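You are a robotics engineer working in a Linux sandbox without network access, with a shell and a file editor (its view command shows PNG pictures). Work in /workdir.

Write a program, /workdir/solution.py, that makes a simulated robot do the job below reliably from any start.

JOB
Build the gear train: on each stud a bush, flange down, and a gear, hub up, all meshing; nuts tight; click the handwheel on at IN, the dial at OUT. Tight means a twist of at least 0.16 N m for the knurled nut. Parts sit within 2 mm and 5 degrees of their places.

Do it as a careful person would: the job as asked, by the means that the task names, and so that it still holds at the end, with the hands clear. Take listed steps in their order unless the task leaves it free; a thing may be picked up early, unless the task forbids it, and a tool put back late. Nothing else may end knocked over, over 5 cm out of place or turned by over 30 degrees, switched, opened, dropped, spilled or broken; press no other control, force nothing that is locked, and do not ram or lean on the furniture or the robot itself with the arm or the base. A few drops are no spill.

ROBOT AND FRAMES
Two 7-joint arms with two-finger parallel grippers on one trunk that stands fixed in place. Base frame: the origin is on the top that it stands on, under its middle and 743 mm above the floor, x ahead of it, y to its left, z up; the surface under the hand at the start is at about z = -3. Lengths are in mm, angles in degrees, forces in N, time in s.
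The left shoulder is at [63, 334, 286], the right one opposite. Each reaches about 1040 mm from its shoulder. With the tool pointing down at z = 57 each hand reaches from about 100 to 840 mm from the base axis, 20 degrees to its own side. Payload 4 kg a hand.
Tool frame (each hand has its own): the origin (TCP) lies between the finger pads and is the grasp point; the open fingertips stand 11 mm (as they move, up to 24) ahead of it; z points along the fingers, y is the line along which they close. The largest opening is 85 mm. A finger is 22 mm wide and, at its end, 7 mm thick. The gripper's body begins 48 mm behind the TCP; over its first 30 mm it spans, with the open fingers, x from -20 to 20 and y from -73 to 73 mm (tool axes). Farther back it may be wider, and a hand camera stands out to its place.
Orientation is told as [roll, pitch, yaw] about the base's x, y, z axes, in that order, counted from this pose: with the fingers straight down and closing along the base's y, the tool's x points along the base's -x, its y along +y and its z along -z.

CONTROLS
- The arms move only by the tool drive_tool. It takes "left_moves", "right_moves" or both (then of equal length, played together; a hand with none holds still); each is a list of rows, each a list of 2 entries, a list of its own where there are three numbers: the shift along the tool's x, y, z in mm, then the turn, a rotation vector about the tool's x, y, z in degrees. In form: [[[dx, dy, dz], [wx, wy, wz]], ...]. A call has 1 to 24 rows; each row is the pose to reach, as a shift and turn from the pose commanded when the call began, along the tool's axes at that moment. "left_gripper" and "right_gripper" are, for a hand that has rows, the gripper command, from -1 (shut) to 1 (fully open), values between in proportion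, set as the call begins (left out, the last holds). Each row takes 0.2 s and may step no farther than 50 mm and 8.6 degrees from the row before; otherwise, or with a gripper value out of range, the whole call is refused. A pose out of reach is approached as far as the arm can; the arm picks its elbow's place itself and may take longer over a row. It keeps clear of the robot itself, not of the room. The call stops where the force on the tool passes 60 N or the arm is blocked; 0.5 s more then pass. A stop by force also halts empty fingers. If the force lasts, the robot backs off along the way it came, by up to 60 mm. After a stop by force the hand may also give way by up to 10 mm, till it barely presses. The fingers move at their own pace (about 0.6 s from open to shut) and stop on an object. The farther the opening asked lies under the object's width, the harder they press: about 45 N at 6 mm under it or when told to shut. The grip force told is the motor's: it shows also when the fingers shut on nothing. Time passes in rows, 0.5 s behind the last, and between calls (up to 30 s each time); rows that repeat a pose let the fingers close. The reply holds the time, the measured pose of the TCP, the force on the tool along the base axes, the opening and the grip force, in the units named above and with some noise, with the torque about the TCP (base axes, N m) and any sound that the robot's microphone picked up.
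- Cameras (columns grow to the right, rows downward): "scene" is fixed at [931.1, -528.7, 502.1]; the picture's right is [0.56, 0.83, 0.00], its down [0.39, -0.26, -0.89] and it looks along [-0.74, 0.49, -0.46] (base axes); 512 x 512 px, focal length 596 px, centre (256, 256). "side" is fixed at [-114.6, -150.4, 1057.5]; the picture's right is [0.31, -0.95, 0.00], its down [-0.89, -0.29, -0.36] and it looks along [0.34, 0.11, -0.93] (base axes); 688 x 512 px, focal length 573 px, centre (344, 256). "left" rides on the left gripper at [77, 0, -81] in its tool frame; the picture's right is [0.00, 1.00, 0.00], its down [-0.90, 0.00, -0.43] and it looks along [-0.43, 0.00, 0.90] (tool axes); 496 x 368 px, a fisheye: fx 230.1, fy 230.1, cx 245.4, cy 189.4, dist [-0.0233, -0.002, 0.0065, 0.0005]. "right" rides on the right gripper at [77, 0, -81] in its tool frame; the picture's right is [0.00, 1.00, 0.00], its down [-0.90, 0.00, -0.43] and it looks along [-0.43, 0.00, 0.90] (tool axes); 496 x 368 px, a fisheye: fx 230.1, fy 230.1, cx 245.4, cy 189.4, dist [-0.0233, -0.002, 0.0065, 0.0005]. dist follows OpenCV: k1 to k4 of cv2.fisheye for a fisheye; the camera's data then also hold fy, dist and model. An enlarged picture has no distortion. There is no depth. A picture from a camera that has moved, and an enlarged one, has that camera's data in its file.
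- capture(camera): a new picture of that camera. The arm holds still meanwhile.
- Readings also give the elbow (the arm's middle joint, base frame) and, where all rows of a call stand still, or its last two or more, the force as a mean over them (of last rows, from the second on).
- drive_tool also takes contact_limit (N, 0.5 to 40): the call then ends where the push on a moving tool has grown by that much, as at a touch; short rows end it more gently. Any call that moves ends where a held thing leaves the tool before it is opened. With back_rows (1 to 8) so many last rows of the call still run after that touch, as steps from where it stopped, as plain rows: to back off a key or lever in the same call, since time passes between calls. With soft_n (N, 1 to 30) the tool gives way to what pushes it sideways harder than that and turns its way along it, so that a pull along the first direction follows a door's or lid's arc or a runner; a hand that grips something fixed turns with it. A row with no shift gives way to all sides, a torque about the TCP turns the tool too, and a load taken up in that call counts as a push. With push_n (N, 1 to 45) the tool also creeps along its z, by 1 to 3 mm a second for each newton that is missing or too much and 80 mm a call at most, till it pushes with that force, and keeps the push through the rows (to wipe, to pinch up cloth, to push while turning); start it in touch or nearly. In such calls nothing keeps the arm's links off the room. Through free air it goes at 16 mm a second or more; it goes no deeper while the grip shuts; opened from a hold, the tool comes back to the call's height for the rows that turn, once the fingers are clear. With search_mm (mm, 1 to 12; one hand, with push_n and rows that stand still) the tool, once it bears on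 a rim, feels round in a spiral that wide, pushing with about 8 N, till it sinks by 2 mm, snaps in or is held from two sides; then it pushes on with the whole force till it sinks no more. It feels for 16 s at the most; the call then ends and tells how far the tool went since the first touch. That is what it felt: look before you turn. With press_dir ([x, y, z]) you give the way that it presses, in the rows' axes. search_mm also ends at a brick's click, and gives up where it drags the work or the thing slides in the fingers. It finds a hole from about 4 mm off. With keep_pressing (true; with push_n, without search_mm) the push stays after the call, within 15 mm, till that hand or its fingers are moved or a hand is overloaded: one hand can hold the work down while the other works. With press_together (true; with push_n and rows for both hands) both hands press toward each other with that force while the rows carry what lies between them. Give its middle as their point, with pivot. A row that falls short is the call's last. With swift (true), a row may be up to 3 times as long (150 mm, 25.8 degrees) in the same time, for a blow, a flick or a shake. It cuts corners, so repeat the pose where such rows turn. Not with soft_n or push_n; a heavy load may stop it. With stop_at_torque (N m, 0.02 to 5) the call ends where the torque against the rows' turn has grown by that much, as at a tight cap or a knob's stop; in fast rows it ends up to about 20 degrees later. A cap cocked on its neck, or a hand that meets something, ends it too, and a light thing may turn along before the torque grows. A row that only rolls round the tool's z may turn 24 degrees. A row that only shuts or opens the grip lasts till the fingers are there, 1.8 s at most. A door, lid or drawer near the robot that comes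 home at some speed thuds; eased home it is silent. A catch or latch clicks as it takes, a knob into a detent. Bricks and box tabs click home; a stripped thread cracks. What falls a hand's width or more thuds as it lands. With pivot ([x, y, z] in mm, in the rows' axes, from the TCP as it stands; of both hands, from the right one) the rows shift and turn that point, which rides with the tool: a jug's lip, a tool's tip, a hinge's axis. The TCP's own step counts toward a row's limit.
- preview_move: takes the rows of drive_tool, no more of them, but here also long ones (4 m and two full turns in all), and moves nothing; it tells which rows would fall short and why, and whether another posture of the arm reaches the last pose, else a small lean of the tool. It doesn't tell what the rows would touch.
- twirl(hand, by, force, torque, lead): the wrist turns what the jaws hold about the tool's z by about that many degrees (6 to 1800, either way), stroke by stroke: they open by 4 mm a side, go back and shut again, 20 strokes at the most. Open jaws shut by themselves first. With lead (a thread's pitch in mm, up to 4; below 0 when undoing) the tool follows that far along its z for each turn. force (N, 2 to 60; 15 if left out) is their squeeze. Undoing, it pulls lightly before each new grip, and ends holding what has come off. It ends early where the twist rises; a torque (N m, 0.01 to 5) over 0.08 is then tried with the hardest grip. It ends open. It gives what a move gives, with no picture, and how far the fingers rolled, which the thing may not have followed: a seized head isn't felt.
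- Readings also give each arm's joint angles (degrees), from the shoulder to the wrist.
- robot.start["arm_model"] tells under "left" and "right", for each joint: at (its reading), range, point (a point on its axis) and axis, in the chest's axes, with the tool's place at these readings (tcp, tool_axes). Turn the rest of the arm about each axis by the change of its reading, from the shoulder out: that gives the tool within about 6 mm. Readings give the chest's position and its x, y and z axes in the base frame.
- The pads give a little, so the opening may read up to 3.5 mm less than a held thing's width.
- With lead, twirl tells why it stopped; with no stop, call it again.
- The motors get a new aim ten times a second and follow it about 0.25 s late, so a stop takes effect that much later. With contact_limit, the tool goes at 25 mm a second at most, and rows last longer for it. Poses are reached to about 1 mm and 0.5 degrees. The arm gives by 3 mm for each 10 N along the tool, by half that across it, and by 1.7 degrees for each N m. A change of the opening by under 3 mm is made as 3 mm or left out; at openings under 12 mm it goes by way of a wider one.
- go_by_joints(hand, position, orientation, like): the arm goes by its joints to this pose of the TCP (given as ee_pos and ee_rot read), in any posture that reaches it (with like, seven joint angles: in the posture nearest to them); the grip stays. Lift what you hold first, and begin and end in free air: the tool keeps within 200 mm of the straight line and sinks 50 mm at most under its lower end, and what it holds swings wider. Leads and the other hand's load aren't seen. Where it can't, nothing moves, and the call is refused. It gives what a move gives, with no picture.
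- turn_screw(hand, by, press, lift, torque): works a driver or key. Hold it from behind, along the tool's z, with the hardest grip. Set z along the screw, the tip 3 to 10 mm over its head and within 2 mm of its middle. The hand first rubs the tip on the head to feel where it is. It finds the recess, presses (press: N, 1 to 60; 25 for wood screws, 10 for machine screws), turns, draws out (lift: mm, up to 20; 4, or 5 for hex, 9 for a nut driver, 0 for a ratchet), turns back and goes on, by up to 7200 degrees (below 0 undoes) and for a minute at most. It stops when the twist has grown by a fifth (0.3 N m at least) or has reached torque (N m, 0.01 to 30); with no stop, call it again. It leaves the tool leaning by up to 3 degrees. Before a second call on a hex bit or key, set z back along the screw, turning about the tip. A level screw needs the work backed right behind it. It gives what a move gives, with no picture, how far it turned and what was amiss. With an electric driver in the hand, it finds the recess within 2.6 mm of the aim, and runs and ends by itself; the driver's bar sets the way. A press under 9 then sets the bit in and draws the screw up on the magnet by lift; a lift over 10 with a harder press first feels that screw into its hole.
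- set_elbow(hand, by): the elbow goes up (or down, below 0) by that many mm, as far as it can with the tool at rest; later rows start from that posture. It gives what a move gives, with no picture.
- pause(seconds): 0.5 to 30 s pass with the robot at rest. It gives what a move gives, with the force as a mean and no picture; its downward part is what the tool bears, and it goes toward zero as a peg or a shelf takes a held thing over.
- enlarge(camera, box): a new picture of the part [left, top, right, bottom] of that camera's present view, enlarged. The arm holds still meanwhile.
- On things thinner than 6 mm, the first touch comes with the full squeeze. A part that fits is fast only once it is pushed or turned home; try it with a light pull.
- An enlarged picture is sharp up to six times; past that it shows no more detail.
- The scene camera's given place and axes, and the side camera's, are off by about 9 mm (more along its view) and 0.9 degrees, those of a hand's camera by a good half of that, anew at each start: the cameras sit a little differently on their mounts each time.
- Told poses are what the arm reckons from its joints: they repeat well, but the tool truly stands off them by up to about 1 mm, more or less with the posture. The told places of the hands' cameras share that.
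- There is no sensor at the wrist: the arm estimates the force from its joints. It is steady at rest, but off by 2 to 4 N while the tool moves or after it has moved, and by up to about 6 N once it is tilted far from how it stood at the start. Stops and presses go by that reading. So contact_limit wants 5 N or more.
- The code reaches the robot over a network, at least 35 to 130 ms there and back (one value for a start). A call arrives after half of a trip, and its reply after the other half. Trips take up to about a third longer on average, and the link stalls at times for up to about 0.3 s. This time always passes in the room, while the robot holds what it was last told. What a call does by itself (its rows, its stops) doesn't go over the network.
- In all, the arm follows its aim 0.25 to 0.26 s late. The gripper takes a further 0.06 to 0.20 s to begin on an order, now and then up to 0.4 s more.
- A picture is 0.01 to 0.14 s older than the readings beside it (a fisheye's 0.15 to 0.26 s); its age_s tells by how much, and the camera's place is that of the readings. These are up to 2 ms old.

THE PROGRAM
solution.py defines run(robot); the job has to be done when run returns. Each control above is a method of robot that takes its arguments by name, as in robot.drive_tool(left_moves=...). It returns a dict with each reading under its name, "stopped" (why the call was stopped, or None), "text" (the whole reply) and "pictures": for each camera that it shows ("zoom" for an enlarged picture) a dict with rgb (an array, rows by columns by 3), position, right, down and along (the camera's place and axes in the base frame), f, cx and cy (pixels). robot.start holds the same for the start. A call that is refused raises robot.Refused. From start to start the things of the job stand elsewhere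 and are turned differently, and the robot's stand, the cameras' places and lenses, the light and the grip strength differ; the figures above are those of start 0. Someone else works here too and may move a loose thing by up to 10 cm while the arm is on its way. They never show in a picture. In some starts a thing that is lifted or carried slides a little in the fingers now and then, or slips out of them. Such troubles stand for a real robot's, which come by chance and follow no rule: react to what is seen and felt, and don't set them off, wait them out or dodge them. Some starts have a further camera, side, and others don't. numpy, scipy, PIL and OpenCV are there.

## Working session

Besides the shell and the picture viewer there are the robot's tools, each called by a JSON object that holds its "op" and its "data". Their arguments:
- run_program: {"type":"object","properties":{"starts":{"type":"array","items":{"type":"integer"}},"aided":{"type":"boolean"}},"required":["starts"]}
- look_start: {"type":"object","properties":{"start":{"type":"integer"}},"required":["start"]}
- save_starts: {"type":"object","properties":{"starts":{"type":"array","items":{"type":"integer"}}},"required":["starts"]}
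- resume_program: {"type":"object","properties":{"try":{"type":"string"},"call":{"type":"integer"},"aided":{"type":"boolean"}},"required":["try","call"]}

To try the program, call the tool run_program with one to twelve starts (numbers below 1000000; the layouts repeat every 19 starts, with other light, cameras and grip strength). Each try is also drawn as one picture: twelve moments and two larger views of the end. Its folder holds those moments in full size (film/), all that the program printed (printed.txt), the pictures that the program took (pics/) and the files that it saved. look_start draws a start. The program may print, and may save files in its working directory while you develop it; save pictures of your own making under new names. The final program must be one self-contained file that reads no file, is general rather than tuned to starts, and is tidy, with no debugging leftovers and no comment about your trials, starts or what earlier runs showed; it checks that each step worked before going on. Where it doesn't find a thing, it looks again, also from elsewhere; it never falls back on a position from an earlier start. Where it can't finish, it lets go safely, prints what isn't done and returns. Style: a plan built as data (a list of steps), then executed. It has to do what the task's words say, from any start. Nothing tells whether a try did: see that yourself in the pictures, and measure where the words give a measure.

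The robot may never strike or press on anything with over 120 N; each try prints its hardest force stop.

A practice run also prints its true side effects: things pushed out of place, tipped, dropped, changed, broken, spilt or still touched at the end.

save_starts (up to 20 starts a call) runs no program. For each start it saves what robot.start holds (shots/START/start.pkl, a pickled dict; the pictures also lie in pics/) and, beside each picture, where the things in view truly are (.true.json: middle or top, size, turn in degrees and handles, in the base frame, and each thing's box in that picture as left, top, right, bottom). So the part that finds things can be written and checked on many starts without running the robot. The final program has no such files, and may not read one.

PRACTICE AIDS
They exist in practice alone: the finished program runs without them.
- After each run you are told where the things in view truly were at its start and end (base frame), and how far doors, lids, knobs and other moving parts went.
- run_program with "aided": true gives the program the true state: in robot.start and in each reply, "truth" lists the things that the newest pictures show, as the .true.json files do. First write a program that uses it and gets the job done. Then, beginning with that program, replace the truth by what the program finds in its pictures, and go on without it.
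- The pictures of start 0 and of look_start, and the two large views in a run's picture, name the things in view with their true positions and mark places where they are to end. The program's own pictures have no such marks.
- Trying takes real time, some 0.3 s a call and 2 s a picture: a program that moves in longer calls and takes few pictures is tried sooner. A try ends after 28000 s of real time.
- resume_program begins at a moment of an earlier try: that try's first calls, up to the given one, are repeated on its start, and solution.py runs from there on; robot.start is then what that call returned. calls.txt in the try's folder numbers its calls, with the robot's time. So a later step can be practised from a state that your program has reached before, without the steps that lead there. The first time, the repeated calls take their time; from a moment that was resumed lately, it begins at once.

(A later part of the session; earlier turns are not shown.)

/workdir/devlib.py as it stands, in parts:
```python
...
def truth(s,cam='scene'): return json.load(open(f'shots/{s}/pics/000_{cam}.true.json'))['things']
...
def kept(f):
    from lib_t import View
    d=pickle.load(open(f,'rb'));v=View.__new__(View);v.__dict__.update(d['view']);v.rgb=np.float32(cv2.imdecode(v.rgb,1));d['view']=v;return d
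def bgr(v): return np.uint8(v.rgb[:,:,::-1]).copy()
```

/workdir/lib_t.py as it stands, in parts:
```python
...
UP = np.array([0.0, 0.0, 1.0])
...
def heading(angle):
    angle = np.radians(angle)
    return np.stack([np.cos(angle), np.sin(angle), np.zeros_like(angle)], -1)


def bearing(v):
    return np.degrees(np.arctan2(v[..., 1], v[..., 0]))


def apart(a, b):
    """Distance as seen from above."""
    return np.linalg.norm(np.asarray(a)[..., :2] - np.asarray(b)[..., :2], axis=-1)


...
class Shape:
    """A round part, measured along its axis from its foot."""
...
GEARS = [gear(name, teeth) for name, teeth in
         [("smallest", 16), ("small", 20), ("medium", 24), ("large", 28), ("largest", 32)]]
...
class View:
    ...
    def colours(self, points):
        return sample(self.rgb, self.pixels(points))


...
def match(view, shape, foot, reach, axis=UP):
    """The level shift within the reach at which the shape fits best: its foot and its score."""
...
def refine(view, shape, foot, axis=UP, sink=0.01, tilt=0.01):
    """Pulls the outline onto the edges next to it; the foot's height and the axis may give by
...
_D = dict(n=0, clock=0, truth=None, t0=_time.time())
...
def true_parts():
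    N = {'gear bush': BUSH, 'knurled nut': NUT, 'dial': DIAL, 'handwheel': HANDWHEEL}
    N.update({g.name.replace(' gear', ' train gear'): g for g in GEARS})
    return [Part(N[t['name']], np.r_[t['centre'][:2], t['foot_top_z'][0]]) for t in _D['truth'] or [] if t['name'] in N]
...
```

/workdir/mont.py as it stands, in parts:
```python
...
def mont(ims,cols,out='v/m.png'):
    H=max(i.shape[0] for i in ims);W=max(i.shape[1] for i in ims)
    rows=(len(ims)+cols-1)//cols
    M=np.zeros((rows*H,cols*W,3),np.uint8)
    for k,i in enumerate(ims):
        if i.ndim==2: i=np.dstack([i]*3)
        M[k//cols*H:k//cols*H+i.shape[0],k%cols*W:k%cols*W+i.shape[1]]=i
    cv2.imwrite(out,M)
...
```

```bash
cd /workdir && cat src/h_see.py src/y_dev.py src/x_exp2.py devlib.py t_cand.py mont.py
```

```text
# ---------------------------------------------------------------- looking

def find_board(cell):
    """Finds the board, and with it the bench, in the pictures of all cameras."""
    grid, yaws = level_grid([350, 0, PLATE_HEIGHT - 5], 500, 5), np.arange(0.0, 360, 5)
    votes = 0
    for camera in cell.robot.start["pictures"]:
        view = View(cell.robot.capture(camera=camera)["pictures"][camera])
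        scores = board_scores(view, grid, view.shows(grid) & ~cell.hidden(view, grid), yaws).clip(0)
        weight = 0.1 if view.lens is None else 0.5
        votes = votes + ndimage.maximum_filter(scores, (1, 5, 5)) ** 2 + weight * scores ** 2
    best = peak(votes)
    if votes[best] < 0.9:
        for hand in cell.hands:
            hand.glide(hand.aim[0] + [-30, 0, 60], turn([0, 12, 0]) @ hand.aim[1])
        raise Trouble("the board is not in sight")
    cell.middle, cell.yaw = grid[best[1:]] - PLATE_HEIGHT * UP, yaws[best[0]]


def view_poses(hand, target, yaws, leans, distances):
    """Tool poses that put the target in the middle of the hand's picture."""
    axes = tool_axes(yaws, leans)
    return target - apply(axes, hand.eye[0] + distances[:, None] * hand.eye[1][:, 2]), axes


def variety(turns):
    """How much a set of tool orientations differs, in its three main directions."""
    offsets = np.vstack(turns - np.mean(turns, 0))
    return np.linalg.eigvalsh(offsets.T @ offsets)


def face_board(cell, hand, earlier, distance):
    """Looks at the board: first from above, then from where it differs most from earlier looks."""
    yaws, leans, distances = combinations(np.arange(0, 360, 30), [0, 25, 50], [190, 240, 320])
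    places, axes = view_poses(hand, cell.middle + 55 * UP, cell.yaw + yaws, leans, distances)
    costs = np.abs(distances - distance) / 2
    if earlier:
        costs -= [150 * np.log(variety(earlier + [one]) + 0.03) @ [1, 0.3, 0.3] for one in axes]
    else:
        costs += 2 * np.abs(leans - 25) + 80 * np.abs(heading(yaws)[:, 0])
    row = cell.middle + 55 * UP + np.linspace(-100, 100, 9)[:, None] * heading(cell.yaw)
    ways = cell.ways(hand, places[:, None], axes, costs)
    for way in ways:
        lens = hand.outlook(way.places[0], way.axes[0])
        way.cost += 15 * cell.hidden(lens, row, hand, way.postures[0], 0.04).sum()
    return cell.enter(ways, "look at the board").axes[0]


def square_up(cell, view):
    """Corrects the board's place by a picture from above."""
    grid, yaws = level_grid(cell.middle + PLATE_HEIGHT * UP, 220, 2), cell.yaw + np.arange(-6, 6.5, 0.5)
    scores = board_scores(view, grid, view.shows(grid), yaws)
    best = peak(scores)
    if scores[best] < 0.5:
        raise Trouble("the board does not show from above")
    cell.middle, cell.yaw = grid[best[1:]] - PLATE_HEIGHT * UP, yaws[best[0]]


def rough_studs(cell, view):
    """The studs' feet, from the brightest spots of steel on the plate."""
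    grid = level_grid(cell.middle + (PLATE_HEIGHT + 32) * UP, 130, 1)
    rgb, local = view.colours(grid), cell.on_bench(grid)
    steel = np.log(rgb[..., 0] + rgb[..., 2] + 20)
    spots = ndimage.gaussian_filter(steel, 2) - ndimage.gaussian_filter(steel, 6)
    spots *= (np.abs(local[..., 0]) < 108) & (np.abs(local[..., 1] - 10) < 33)
    tops = []
    for _ in STUDS:
        tops.append(grid[peak(spots)])
        spots[apart(grid, tops[-1]) < 26] = 0
    return np.array(sorted(tops, key=lambda top: cell.on_bench(top)[0])) - 32 * UP


def adjust(sightings, feet):
    """The camera mount and stud feet that fit all sightings, and how far each sighting is off."""
    def unpack(values):
        return np.c_[values[7:].reshape(-1, 2), np.full(len(feet), values[6])]

    def misses(values):
        tops = unpack(values) + [stud.height * UP for stud in STUDS]
        return np.array([(view.remount(values[:6]).pixels(tops[k]) - pixel) / scale
                         for k, view, pixel, scale in sightings])

    start = np.r_[np.zeros(6), feet[0, 2], feet[:, :2].ravel()]
    spread = np.r_[[4] * 3, [0.4] * 3, 6, [20] * 2 * len(feet)]
    values = least_squares(lambda v: np.r_[misses(v).ravel() / 0.25, (v - start) / spread],
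                           start, loss="soft_l1", f_scale=2).x
    return values[:6], unpack(values), np.linalg.norm(misses(values), axis=1)


def measure_studs(cell, hand):
    """Sights the studs from several sides, which also tells how the camera sits on its mount."""
    sightings, sides = [], []
    for distance in (320, 190, 190, 240, 190, 190):
        sides.append(face_board(cell, hand, sides, distance))
        if len(sides) == 1:
            overview = hand.close_up(cell.middle + PLATE_HEIGHT * UP, 170)
            square_up(cell, overview)
            known = cell.other(hand).studs
            feet = rough_studs(cell, overview) if known is None else known
        reach = 14 if len(sightings) < 8 else 7
        for k, (stud, foot) in enumerate(zip(STUDS, feet)):
            top, lens = foot + stud.height * UP, hand.outlook(*hand.pose())
            if not lens.shows(top, 20) or cell.hidden(lens, top, margin=0.03):
                continue
            view = hand.close_up(top, 25)
            foot, score = match(view, stud, foot, reach)
            foot, _, share = refine(view, stud, foot)
            if score > 0.4 and share > 0.45:
                sightings.append((k, view, view.pixels(foot + stud.height * UP), magnification(view, top)))
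        if sightings:
            hand.mount, feet, misses = adjust(sightings, feet)
    good = [sighting for sighting, miss in zip(sightings, misses) if miss < 1] if sightings else []
    if np.bincount([k for k, *_ in good], minlength=len(STUDS)).min() < 3 or variety(sides)[0] < 0.15:
        hand.mount = np.zeros(6)
        raise Trouble("the studs were not seen well enough")
    hand.mount, hand.studs, misses = adjust(good, feet)
    cell.middle[2] = hand.studs[0, 2] - PLATE_HEIGHT
    square_up(cell, overview.remount(hand.mount))
    note("calibrated", variety(sides), hand.name, hand.mount, hand.studs.ravel(), apart(hand.studs[1:], hand.studs[:-1]), len(sightings), len(good), misses.mean(), misses.max())


def choose_gears(cell):
    """Gears mesh where the studs stand apart by the sum of the pitch radii and a little play."""
    studs = np.mean([hand.studs for hand in cell.hands], 0)
    spans = apart(studs[1:], studs[:-1]) - 0.6

    def misfit(train):
        return np.abs([a.teeth + b.teeth for a, b in itertools.pairwise(train)] - spans).max()

    cell.train = min(itertools.permutations(GEARS), key=misfit)
    if misfit(cell.train) > 1.5:
        raise Trouble("no order of the gears fits the studs")


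def open_bench(cell, points):
    """Which points lie over the bench top where a loose part can be."""
    local = np.abs(cell.on_bench(points))[..., :2]
    taken = (local < PLINTH_HALF + 7).all(-1) | (local < (170, 16)).all(-1)
    for solid in (TRUNK[0], *TRUNK[-2:]):
        taken |= solid.distance(points * [1, 1, 0]) < 8
    return (local < BENCH_HALF - 12).all(-1) & ~taken


def blemishes(cell, view):
    """A grid over the bench, how much each point stands out from the bare top, and which show."""
    grid = level_grid(np.r_[view.place[:2], cell.middle[2] + 10], 520, 2.5)
    seen = view.shows(grid, 8) & open_bench(cell, grid) & (unit(view.place - grid)[..., 2] > 0.62)
    seen[seen] = ~cell.hidden(view, grid[seen], margin=0.015)
    if not seen.any():
        return grid, np.zeros(seen.shape)
    rgb = view.colours(grid)
    marks = np.dstack([np.log(rgb.sum(-1) + 30) / 0.3, tint(rgb, 0, 1) / 0.05, tint(rgb, 1, 2) / 0.06])
    coarse = np.where(seen[..., None], marks, np.nan)[::6, ::6]
    patches = np.lib.stride_tricks.sliding_window_view(
        np.pad(coarse, ((5, 5), (5, 5), (0, 0)), constant_values=np.nan), (11, 11), (0, 1))
    bare = np.ma.median(np.ma.masked_invalid(patches.reshape(coarse.shape + (-1,))), -1)
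    bare = np.where(np.ma.getmaskarray(bare), np.median(marks[seen], 0), bare.data)
    odd = marks - cv2.resize(np.float32(bare), seen.shape)
    odd = np.minimum(np.linalg.norm(odd, axis=-1), 3) * seen
    return grid, ndimage.gaussian_filter(odd, 2)


def vantage(cell, hands, spots, weights, height):
    """Takes a camera to where it looks down on the most of the spots; tells which those are."""
    count, ways = 150, []
    for hand in hands:
        targets = spots[cell.rng.choice(len(spots), count, p=weights / weights.sum())]
        targets = targets + cell.rng.normal(0, height / 6, (count, 3)) * [1, 1, 0]
        places, axes = view_poses(hand, targets, cell.rng.uniform(-180, 180, count),
                                  cell.rng.uniform(0, 35, count), cell.rng.uniform(0.8, 1.1, count) * height)
        ways += cell.ways(hand, places[:, None], axes, cell.rng.uniform(0, 60, count))

    def covered(hand, place, axes, q):
        lens = hand.outlook(place, axes)
        return (lens.shows(spots, 25) & (unit(lens.place - spots)[:, 2] > 0.7)
                & ~cell.hidden(lens, spots, hand, q, 0.05))

    for way in ways:
        share = weights[covered(way.hand, way.places[0], way.axes[0], way.postures[0])].sum() / weights.sum()
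        way.cost = way.cost / 4 - 400 * share
    hand = cell.enter(ways, "look over the bench").hand
    return hand, covered(hand, *hand.pose(), None)


def survey(cell, around=None, spread=350, height=450, looks=14):
    """Looks over the bench, from one place after another, till the whole kit is accounted for."""
    spots = level_grid(cell.middle + 10 * UP, 760, 20).reshape(-1, 3)
    spots = spots[open_bench(cell, spots)]
    weights = 1 / (1 + (apart(spots, cell.middle if around is None else around) / spread) ** 6)
    for _ in range(looks):
        if not missing(cell):
            return
        hand, covered = vantage(cell, [hand for hand in cell.hands if not hand.load], spots, weights, height)
        weights[covered] *= 0.02
        spot_parts(cell, hand)
    if missing(cell):
        raise Trouble("not found: " + ", ".join(shape.name for shape in missing(cell)))


def missing(cell):
    shapes = list(KIT)
    for part in cell.parts + [hand.load for hand in cell.hands if hand.load]:
        if part.shape in shapes:
            shapes.remove(part.shape)
    return shapes


def spot_parts(cell, hand):
    """Notes the parts that the hand's camera shows and that are not known yet."""
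    grid, odd = blemishes(cell, hand.look())
    for part in cell.parts:
        odd[apart(grid, part.foot) < part.shape.radius + 16] = 0
    for _ in range(25):
        place = grid[peak(odd)]
        if odd.max() < 0.7:
            return
        part = recognise(hand.close_up(place, 70), place - 10 * UP, odd.max())
        odd[apart(grid, place) < (14 if part else 30)] = 0
        if part:
            odd[apart(grid, part.foot) < part.shape.radius + 16] = 0
            if all(apart(part.foot, known.foot) > 15 for known in cell.parts):
                cell.parts.append(part)



# ---- development only
import pickle as _pk, time as _time
np.set_printoptions(precision=2, suppress=True, linewidth=200)
_D = dict(n=0, clock=0, truth=None, t0=_time.time())
def note(*a):
    print(f"[{_D['n']} {_D['clock']:.0f}s]", *[round(float(x), 2) if isinstance(x, (float, np.floating)) else x for x in a], flush=True, file=open('log.txt', 'a'))
class _Spy:
    def __init__(s, r): s.r = r; s.start = r.start; s.Refused = r.Refused; _D['truth'] = r.start.get('truth')
    def __getattr__(s, n):
        def f(**k):
            _D['n'] += 1
            try: o = getattr(s.r, n)(**k)
            except s.Refused as e:
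                note('REFUSED', n, e); raise
            _D['clock'] = o.get('clock', _D['clock']); _D['truth'] = o.get('truth') or _D['truth']
            extra = {a: b for a, b in o.items() if b is not None and not a.startswith(('left_', 'right_', 'chest', 'text', 'clock', 'truth', 'pictures')) and 'joints allow' not in a}
            if n == 'preview_move' and 'fall short' not in o['text']: extra = None
            if extra and n not in ('enlarge', 'capture'): note('  ', n, extra)
            return o
        return f
def keep(tag, view, **k):
    v = dict(view.__dict__); v['rgb'] = cv2.imencode('.jpg', np.uint8(view.rgb), [1, 97, cv2.IMWRITE_JPEG_SAMPLING_FACTOR, cv2.IMWRITE_JPEG_SAMPLING_FACTOR_444])[1]
    _pk.dump(dict(view=v, truth=_D['truth'], **k), open(f"{tag}_{_D['n']:04d}.pkl", 'wb'))
def true_parts():
    N = {'gear bush': BUSH, 'knurled nut': NUT, 'dial': DIAL, 'handwheel': HANDWHEEL}
    N.update({g.name.replace(' gear', ' train gear'): g for g in GEARS})
    return [Part(N[t['name']], np.r_[t['centre'][:2], t['foot_top_z'][0]]) for t in _D['truth'] or [] if t['name'] in N]
_run = run
def run(robot):
    try: _run(_Spy(robot))
    finally: note('real time', _time.time() - _D['t0'])
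def recognise(view, place, odd):
    keep('cand', view, place=place, odd=odd)
    P = [p for p in true_parts() if apart(p.foot, place) < p.shape.radius + 8]
    note('cand', place, odd, [p.shape.name for p in P])
    return P[0] if P else None
def run(robot):
    cell = Cell(robot)
    find_board(cell); note(cell.middle, cell.yaw)
    for h in cell.hands: measure_studs(cell, h); note(cell.middle, cell.yaw)
    choose_gears(cell); note([g.name for g in cell.train])
    global blemishes
    b = blemishes
    def blemishes(cell, view):
        g, o = b(cell, view); keep('wide', view, odd=np.float16(o), centre=g[len(g)//2, len(g)//2]); return g, o
    survey(cell)
import json,pickle,numpy as np,cv2
from scipy.optimize import least_squares
from base0 import *
from mont import mont
def start(s): return pickle.load(open(f'shots/{s}/start.pkl','rb'))
def truth(s,cam='scene'): return json.load(open(f'shots/{s}/pics/000_{cam}.true.json'))['things']
def adj(c,x):
    R=Rot.from_rotvec(x[3:6]).as_matrix(); c=dict(c)
    c['position']=c['position']+x[:3]
    for k in('right','down','along'): c[k]=R@c[k]
    return c
def truecam(s,cam):
    c=start(s)['pictures'][cam]; H,W=c['rgb'].shape[:2]
    T=[t for t in truth(s,cam) if t.get('box') and t['name'] not in('handwheel','calculator','pen pot') and min(t['box'])>1 and t['box'][2]<W-2 and t['box'][3]<H-2]
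    P=np.array([t['centre'] for t in T]); P[:,2]-=2; U=np.array([[(t['box'][0]+t['box'][2])/2,(t['box'][1]+t['box'][3])/2] for t in T])
    r=least_squares(lambda x:np.r_[(project(adj(c,x),P)-U).ravel(),x[:3]/9,x[3:]/.015],np.zeros(6),loss='soft_l1')
    return adj(c,r.x)
def ortho(c,o,a,b,na,nb):
    A,Bq=np.meshgrid(np.arange(na),np.arange(nb))
    P=np.array(o)+A.reshape(-1,1)*np.array(a)+Bq.reshape(-1,1)*np.array(b)
    U=project(c,P).astype(np.float32).reshape(nb,na,2)
    return cv2.remap(c['rgb'][:,:,::-1].copy(),U[...,0],U[...,1],cv2.INTER_CUBIC)
def kept(f):
    from lib_t import View
    d=pickle.load(open(f,'rb'));v=View.__new__(View);v.__dict__.update(d['view']);v.rgb=np.float32(cv2.imdecode(v.rgb,1));d['view']=v;return d
def bgr(v): return np.uint8(v.rgb[:,:,::-1]).copy()
from devlib import *
import lib_t
from lib_t import *
import glob,sys,time
HUB=Shape('hub',GEARS[0].rings[:3],GEARS[0].drums[:1])
ims=[]
for f in sorted(glob.glob('runs/007_*/cand*.pkl')):
    d=kept(f);lib_t._D['truth']=d['truth'];v=d['view']
    P=[p for p in true_parts() if apart(p.foot,d['place'])<p.shape.radius+8]
    t=time.time()
    r=[match(v,s,d['place'],20) for s in (BUSH,NUT,DIAL,HANDWHEEL,*GEARS)]
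    sc=np.array([x[1] for x in r])
    if P or sc.max()>.3:
        k=sc.argmax();s=(BUSH,NUT,DIAL,HANDWHEEL,*GEARS)[k];p,_,q=refine(v,s,r[k][0])
        print(len(ims),P[0].shape.name if P else None,sc,s.name,round(q,2),round(time.time()-t,2))
        im=bgr(v)
        ims.append(cv2.resize(im[98:398,98:398],(200,200)))
mont(ims,8)
import sys,pickle,cv2,numpy as np
def load(f):
    if f.endswith('.pkl'): return pickle.load(open(f,'rb'))['pic']['rgb'][:,:,::-1]
    return cv2.imread(f)
def mont(ims,cols,out='v/m.png'):
    H=max(i.shape[0] for i in ims);W=max(i.shape[1] for i in ims)
    rows=(len(ims)+cols-1)//cols
    M=np.zeros((rows*H,cols*W,3),np.uint8)
    for k,i in enumerate(ims):
        if i.ndim==2: i=np.dstack([i]*3)
        M[k//cols*H:k//cols*H+i.shape[0],k%cols*W:k%cols*W+i.shape[1]]=i
    cv2.imwrite(out,M)
if __name__=='__main__':
    mont([load(f) for f in sys.argv[2:]],int(sys.argv[1]))
```

View /workdir/start0/pics/000_scene.png

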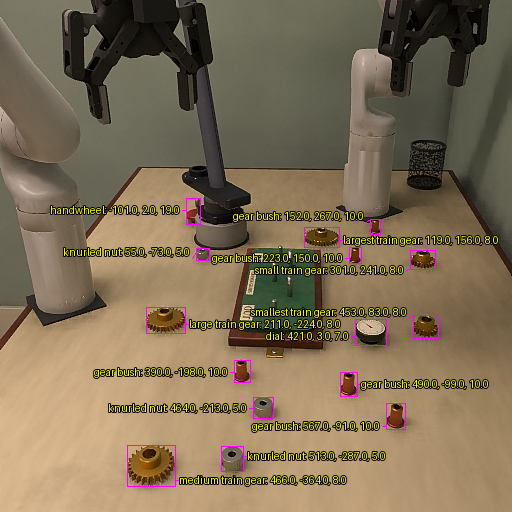

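```bash
cd /workdir && nproc && free -g && ls runs && cat runs/007_start4/log.txt | cut -c1-260 | head -60; python -c "
from devlib import *
import json
print(json.dumps(truth(4)[0]))
for t in truth(4,'side'): print(t['name'],t['centre'])
"
```

```text
2
               total        used        free      shared  buff/cache   available
Mem:               3           0           3           0           0           3
Swap:              0           0           0
003_start4
006_start4
007_start4
007_start8
{"name": "gear bush", "centre": [104.0, -71.0, 10.0], "size": [21.0, 21.0, 25.0], "yaw": 124.0, "tilt": 0, "foot_top_z": [-2.0, 22.0], "box": [208, 216, 219, 230]}
gear bush [104.0, -71.0, 10.0]
smallest train gear [803.0, 107.0, 8.0]
gear bush [162.0, -105.0, 10.0]
large train gear [677.0, 42.0, 8.0]
gear bush [317.0, -99.0, 10.0]
small train gear [196.0, 11.0, 8.0]
gear bush [750.0, 235.0, 10.0]
largest train gear [312.0, 245.0, 8.0]
gear bush [551.0, -133.0, 10.0]
medium train gear [531.0, 215.0, 8.0]
knurled nut [441.0, 196.0, 6.0]
knurled nut [675.0, 135.0, 6.0]
knurled nut [432.0, -105.0, 6.0]
handwheel [160.0, 157.0, 19.0]
dial [663.0, 264.0, 8.0]cat: runs/007_start4/log.txt: No such file or directory
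```

```bash
cd /workdir && cat > t_gear.py <<'E'
from devlib import *
import lib_t
from lib_t import *
import glob,sys,time
HUB=Shape('hub',GEARS[0].rings[:3],GEARS[0].drums[:1])
def toothing(view, shape, foot, axis=UP):
    angles=np.linspace(0,360,12*shape.teeth,endpoint=False)
    out=[]
    for dr,z in ((-1,8.5),(0,8.5),(1,8.5),(1.3,4.5)):
        ring=np.log(view.colours(foot+z*UP+(shape.teeth+dr)*heading(angles))+25)
        ring=ring-ndimage.uniform_filter1d(ring,12,axis=0,mode='wrap')
        w=ring*np.exp(1j*shape.teeth*np.radians(angles))[:,None]
        w=ndimage.uniform_filter1d(w,len(w)//4,axis=0,mode='wrap')
        out.append(2*np.mean(np.abs(w)**2)/(np.mean(ring**2)+.03**2))
    return np.array(out)
ims=[]
for f in sorted(glob.glob('runs/007_*/cand*.pkl')):
    d=kept(f);lib_t._D['truth']=d['truth'];v=d['view']
    P=[p for p in true_parts() if apart(p.foot,d['place'])<p.shape.radius+8]
    if P and P[0].shape.teeth:
        p,s=match(v,HUB,d['place'],20);p,_,q=refine(v,HUB,p)
        T=np.array([toothing(v,g,p) for g in GEARS])
        print(P[0].shape.teeth,round(s,2),round(q,2),p-P[0].foot,*T.T)
        ims.append(cv2.resize(bgr(v)[98:398,98:398],(300,300)))
mont(ims,5)
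E
python t_gear.py
```

```text
28 0.66 0.75 [ 1.02 -1.3  -0.46] [0.29 0.01 0.   0.45 0.36] [0.13 0.01 0.01 0.42 0.38] [0.01 0.   0.03 0.3  0.37] [0.21 0.01 0.22 0.51 0.1 ]
32 0.77 0.81 [ 0.76 -1.5  -0.46] [0.2  0.08 0.01 0.01 0.36] [0.25 0.03 0.01 0.01 0.36] [0.17 0.04 0.01 0.12 0.29] [0.09 0.1  0.03 0.17 0.41]
24 0.73 0.71 [ 0.8  -0.91 -0.46] [0.15 0.1  0.4  0.32 0.16] [0.16 0.11 0.37 0.4  0.02] [0.16 0.1  0.28 0.34 0.02] [0.05 0.2  0.45 0.03 0.01]
20 0.64 0.7 [ 0.88 -1.49 -0.46] [0.08 0.37 0.52 0.01 0.  ] [0.04 0.33 0.49 0.   0.  ] [0.06 0.32 0.34 0.   0.  ] [0.13 0.58 0.02 0.   0.  ]
16 0.83 0.84 [ 0.34 -1.14 -0.46] [0.34 0.27 0.21 0.   0.  ] [0.3  0.37 0.25 0.   0.  ] [0.17 0.32 0.15 0.   0.  ] [0.38 0.28 0.14 0.   0.  ]
16 0.67 0.64 [-2.47  0.11 11.95] [0.63 0.1  0.01 0.   0.  ] [0.7  0.03 0.01 0.   0.  ] [0.62 0.02 0.01 0.   0.  ] [0.64 0.02 0.01 0.   0.  ]
24 0.94 0.75 [-3.47  0.02 11.95] [0.01 0.   0.64 0.45 0.07] [0.   0.   0.61 0.48 0.03] [0.   0.01 0.53 0.28 0.02] [0.   0.13 0.48 0.21 0.01]
20 0.68 0.65 [-1.36 -1.02 11.95] [0.15 0.43 0.4  0.33 0.  ] [0.13 0.37 0.47 0.25 0.  ] [0.15 0.32 0.34 0.03 0.01] [0.32 0.38 0.16 0.01 0.01]
28 0.76 0.55 [-2.55 -0.03 11.95] [0.03 0.04 0.   0.83 0.38] [0.12 0.01 0.   0.78 0.39] [0.1  0.   0.02 0.69 0.29] [0.12 0.05 0.54 0.36 0.2 ]
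32 0.83 0.65 [ 2.69  5.94 11.95] [0.2  0.   0.   0.   0.59] [0.15 0.   0.01 0.01 0.48] [0.11 0.   0.   0.06 0.37] [0.1  0.01 0.01 0.26 0.4 ]
```

View /workdir/v/m.png

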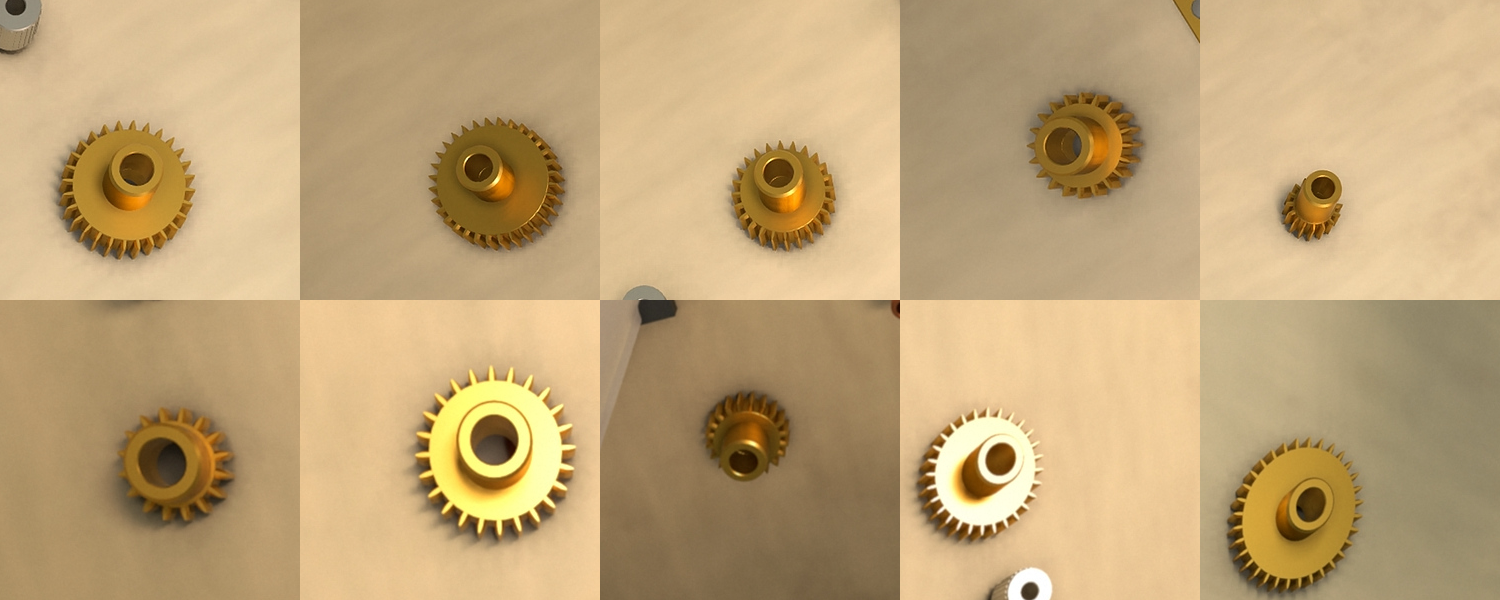

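```bash
cd /workdir && sed -i 's|w=ndimage.uniform_filter1d(w,len(w)//4,axis=0,mode=.wrap.)|w=w.mean(0)|; s|for dr,z in .*|for dr,z in ((-1,8.5),(0,7),(1,7),(1.3,4.5)):|' t_gear.py && python t_gear.py
```

```text
28 0.66 0.75 [ 1.02 -1.3  -0.46] [0.09 0.   0.   0.1  0.14] [0.07 0.   0.   0.07 0.16] [0.06 0.   0.01 0.13 0.13] [0.05 0.   0.   0.17 0.03]
32 0.77 0.81 [ 0.76 -1.5  -0.46] [0.05 0.02 0.   0.   0.03] [0.02 0.02 0.   0.02 0.06] [0.05 0.   0.   0.03 0.09] [0.02 0.03 0.   0.01 0.07]
24 0.73 0.71 [ 0.8  -0.91 -0.46] [0.01 0.03 0.03 0.09 0.05] [0.02 0.05 0.06 0.14 0.  ] [0.04 0.07 0.08 0.14 0.  ] [0.01 0.01 0.08 0.01 0.  ]
20 0.64 0.7 [ 0.88 -1.49 -0.46] [0.   0.09 0.22 0.   0.  ] [0.   0.13 0.15 0.   0.  ] [0.01 0.24 0.08 0.   0.  ] [0.01 0.34 0.   0.   0.  ]
16 0.83 0.84 [ 0.34 -1.14 -0.46] [0.14 0.03 0.06 0.   0.  ] [0.03 0.05 0.   0.   0.  ] [0.01 0.07 0.   0.   0.  ] [0.11 0.01 0.05 0.   0.  ]
16 0.67 0.64 [-2.47  0.11 11.95] [0.37 0.01 0.   0.   0.  ] [0.52 0.01 0.   0.   0.  ] [0.43 0.01 0.   0.   0.  ] [0.41 0.01 0.   0.   0.  ]
24 0.94 0.75 [-3.47  0.02 11.95] [0.   0.   0.51 0.21 0.02] [0.   0.   0.42 0.21 0.01] [0.   0.   0.33 0.09 0.  ] [0.   0.   0.2  0.05 0.  ]
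20 0.68 0.65 [-1.36 -1.02 11.95] [0.06 0.16 0.1  0.1  0.  ] [0.08 0.16 0.14 0.   0.  ] [0.06 0.03 0.15 0.   0.  ] [0.01 0.11 0.07 0.   0.  ]
28 0.76 0.55 [-2.55 -0.03 11.95] [0.   0.01 0.   0.65 0.07] [0.01 0.02 0.03 0.15 0.11] [0.03 0.   0.   0.12 0.06] [0.01 0.02 0.09 0.13 0.03]
32 0.83 0.65 [ 2.69  5.94 11.95] [0.05 0.   0.   0.   0.26] [0.09 0.   0.   0.01 0.11] [0.05 0.   0.   0.   0.08] [0.01 0.   0.   0.   0.07]
```

```bash
cd /workdir && cat > t_gear.py <<'E'
from devlib import *
import lib_t
from lib_t import *
import glob,sys,time
HUB=Shape('hub',GEARS[0].rings[:3],GEARS[0].drums[:1])
def toothing(view, shape, foot):
    """How strongly teeth show on the far half of the gear's rim."""
    angles = bearing(foot - view.place) + np.linspace(-90, 90, 6 * shape.teeth, endpoint=False)
    ring = np.log(view.colours(foot + 8.3 * UP + (shape.teeth - 1) * heading(angles)) + 25)
    ring -= ndimage.uniform_filter1d(ring, 12, axis=0)
    waves = ndimage.uniform_filter1d(ring * np.exp(1j * shape.teeth * np.radians(angles))[:, None], 24, axis=0)
    return float(np.median(np.linalg.norm(waves, axis=1)))
ims=[]
for f in sorted(glob.glob('runs/007_*/cand*.pkl')):
    d=kept(f);lib_t._D['truth']=d['truth'];v=d['view']
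    P=[p for p in true_parts() if apart(p.foot,d['place'])<p.shape.radius+8]
    if P:
        p,s=match(v,HUB,d['place'],20);p,_,q=refine(v,HUB,p)
        T=np.array([toothing(v,g,p) for g in GEARS])
        print(P[0].shape.name,P[0].shape.teeth,round(s,2),round(q,2),p-P[0].foot,T*10)
E
python t_gear.py
```

```text
large gear 28 0.66 0.75 [ 1.02 -1.3  -0.46] [0.61 0.05 0.04 2.42 0.06]
largest gear 32 0.77 0.81 [ 0.76 -1.5  -0.46] [0.66 0.13 0.06 0.05 2.52]
medium gear 24 0.73 0.71 [ 0.8  -0.91 -0.46] [0.62 0.11 2.18 0.07 0.03]
small gear 20 0.64 0.7 [ 0.88 -1.49 -0.46] [0.27 1.74 0.08 0.04 0.03]
smallest gear 16 0.83 0.84 [ 0.34 -1.14 -0.46] [1.11 0.42 0.07 0.02 0.02]
handwheel 0 0.24 0.17 [14.07  3.81 -0.46] [0.39 0.2  0.36 0.1  0.05]
bush 0 0.5 0.29 [-12.94 -16.25  -0.46] [0.31 0.44 0.13 0.06 0.05]
bush 0 0.43 0.23 [13.61 -4.38 -0.46] [0.67 0.11 0.06 0.05 0.03]
dial 0 0.31 0.28 [  3.73 -13.38  -0.46] [0.21 0.17 1.   0.49 0.35]
bush 0 0.54 0.29 [ 2.48 -0.47 -0.46] [0.03 0.04 0.03 0.03 0.02]
nut 0 0.4 0.17 [-2.17  1.1  -0.46] [0.05 0.04 0.03 0.03 0.02]
bush 0 0.48 0.26 [-3.23 -0.71 -0.46] [0.13 0.03 0.03 0.02 0.02]
nut 0 0.42 0.47 [-2.65 -4.45 -0.46] [0.24 0.1  0.03 0.03 0.02]
nut 0 0.37 0.38 [ 0.17 -4.96 -0.46] [0.23 0.1  0.04 0.03 0.02]
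bush 0 0.5 0.27 [ 2.43  0.07 -0.46] [0.04 0.03 0.03 0.04 0.04]
handwheel 0 0.21 0.14 [ 4.31 -8.93 11.96] [0.06 0.07 0.07 0.06 0.05]
smallest gear 16 0.67 0.64 [-2.47  0.11 11.95] [1.13 0.08 0.04 0.03 0.03]
medium gear 24 0.94 0.75 [-3.47  0.02 11.95] [0.08 0.01 1.94 0.05 0.05]
bush 0 0.41 0.24 [10.   -0.98 11.96] [0.47 0.07 0.06 0.04 0.04]
bush 0 0.37 0.25 [-8.98  1.4  11.95] [0.47 0.09 0.03 0.02 0.02]
bush 0 0.43 0.25 [-7.08 -4.44 11.95] [0.47 0.04 0.04 0.03 0.02]
bush 0 0.32 0.24 [-1.21  6.93 11.95] [0.56 0.05 0.03 0.02 0.02]
small gear 20 0.68 0.65 [-1.36 -1.02 11.95] [0.37 0.73 0.14 0.03 0.03]
nut 0 0.44 0.43 [-3.34  2.56 11.95] [0.12 0.02 0.03 0.03 0.02]
nut 0 0.5 0.46 [-4.07  3.79 11.95] [0.16 0.08 0.03 0.02 0.03]
nut 0 0.36 0.37 [ 0.14 -2.02 11.96] [0.13 0.07 0.03 0.03 0.03]
large gear 28 0.76 0.55 [-2.55 -0.03 11.95] [0.67 0.06 0.01 2.69 0.05]
dial 0 0.31 0.24 [ 5.75  9.58 11.95] [0.37 0.06 0.06 0.07 0.04]
largest gear 32 0.83 0.65 [ 2.69  5.94 11.95] [0.52 0.05 0.03 0.04 1.76]
bush 0 0.5 0.29 [ 1.18 -6.07 11.95] [0.05 0.05 0.04 0.04 0.04]
```

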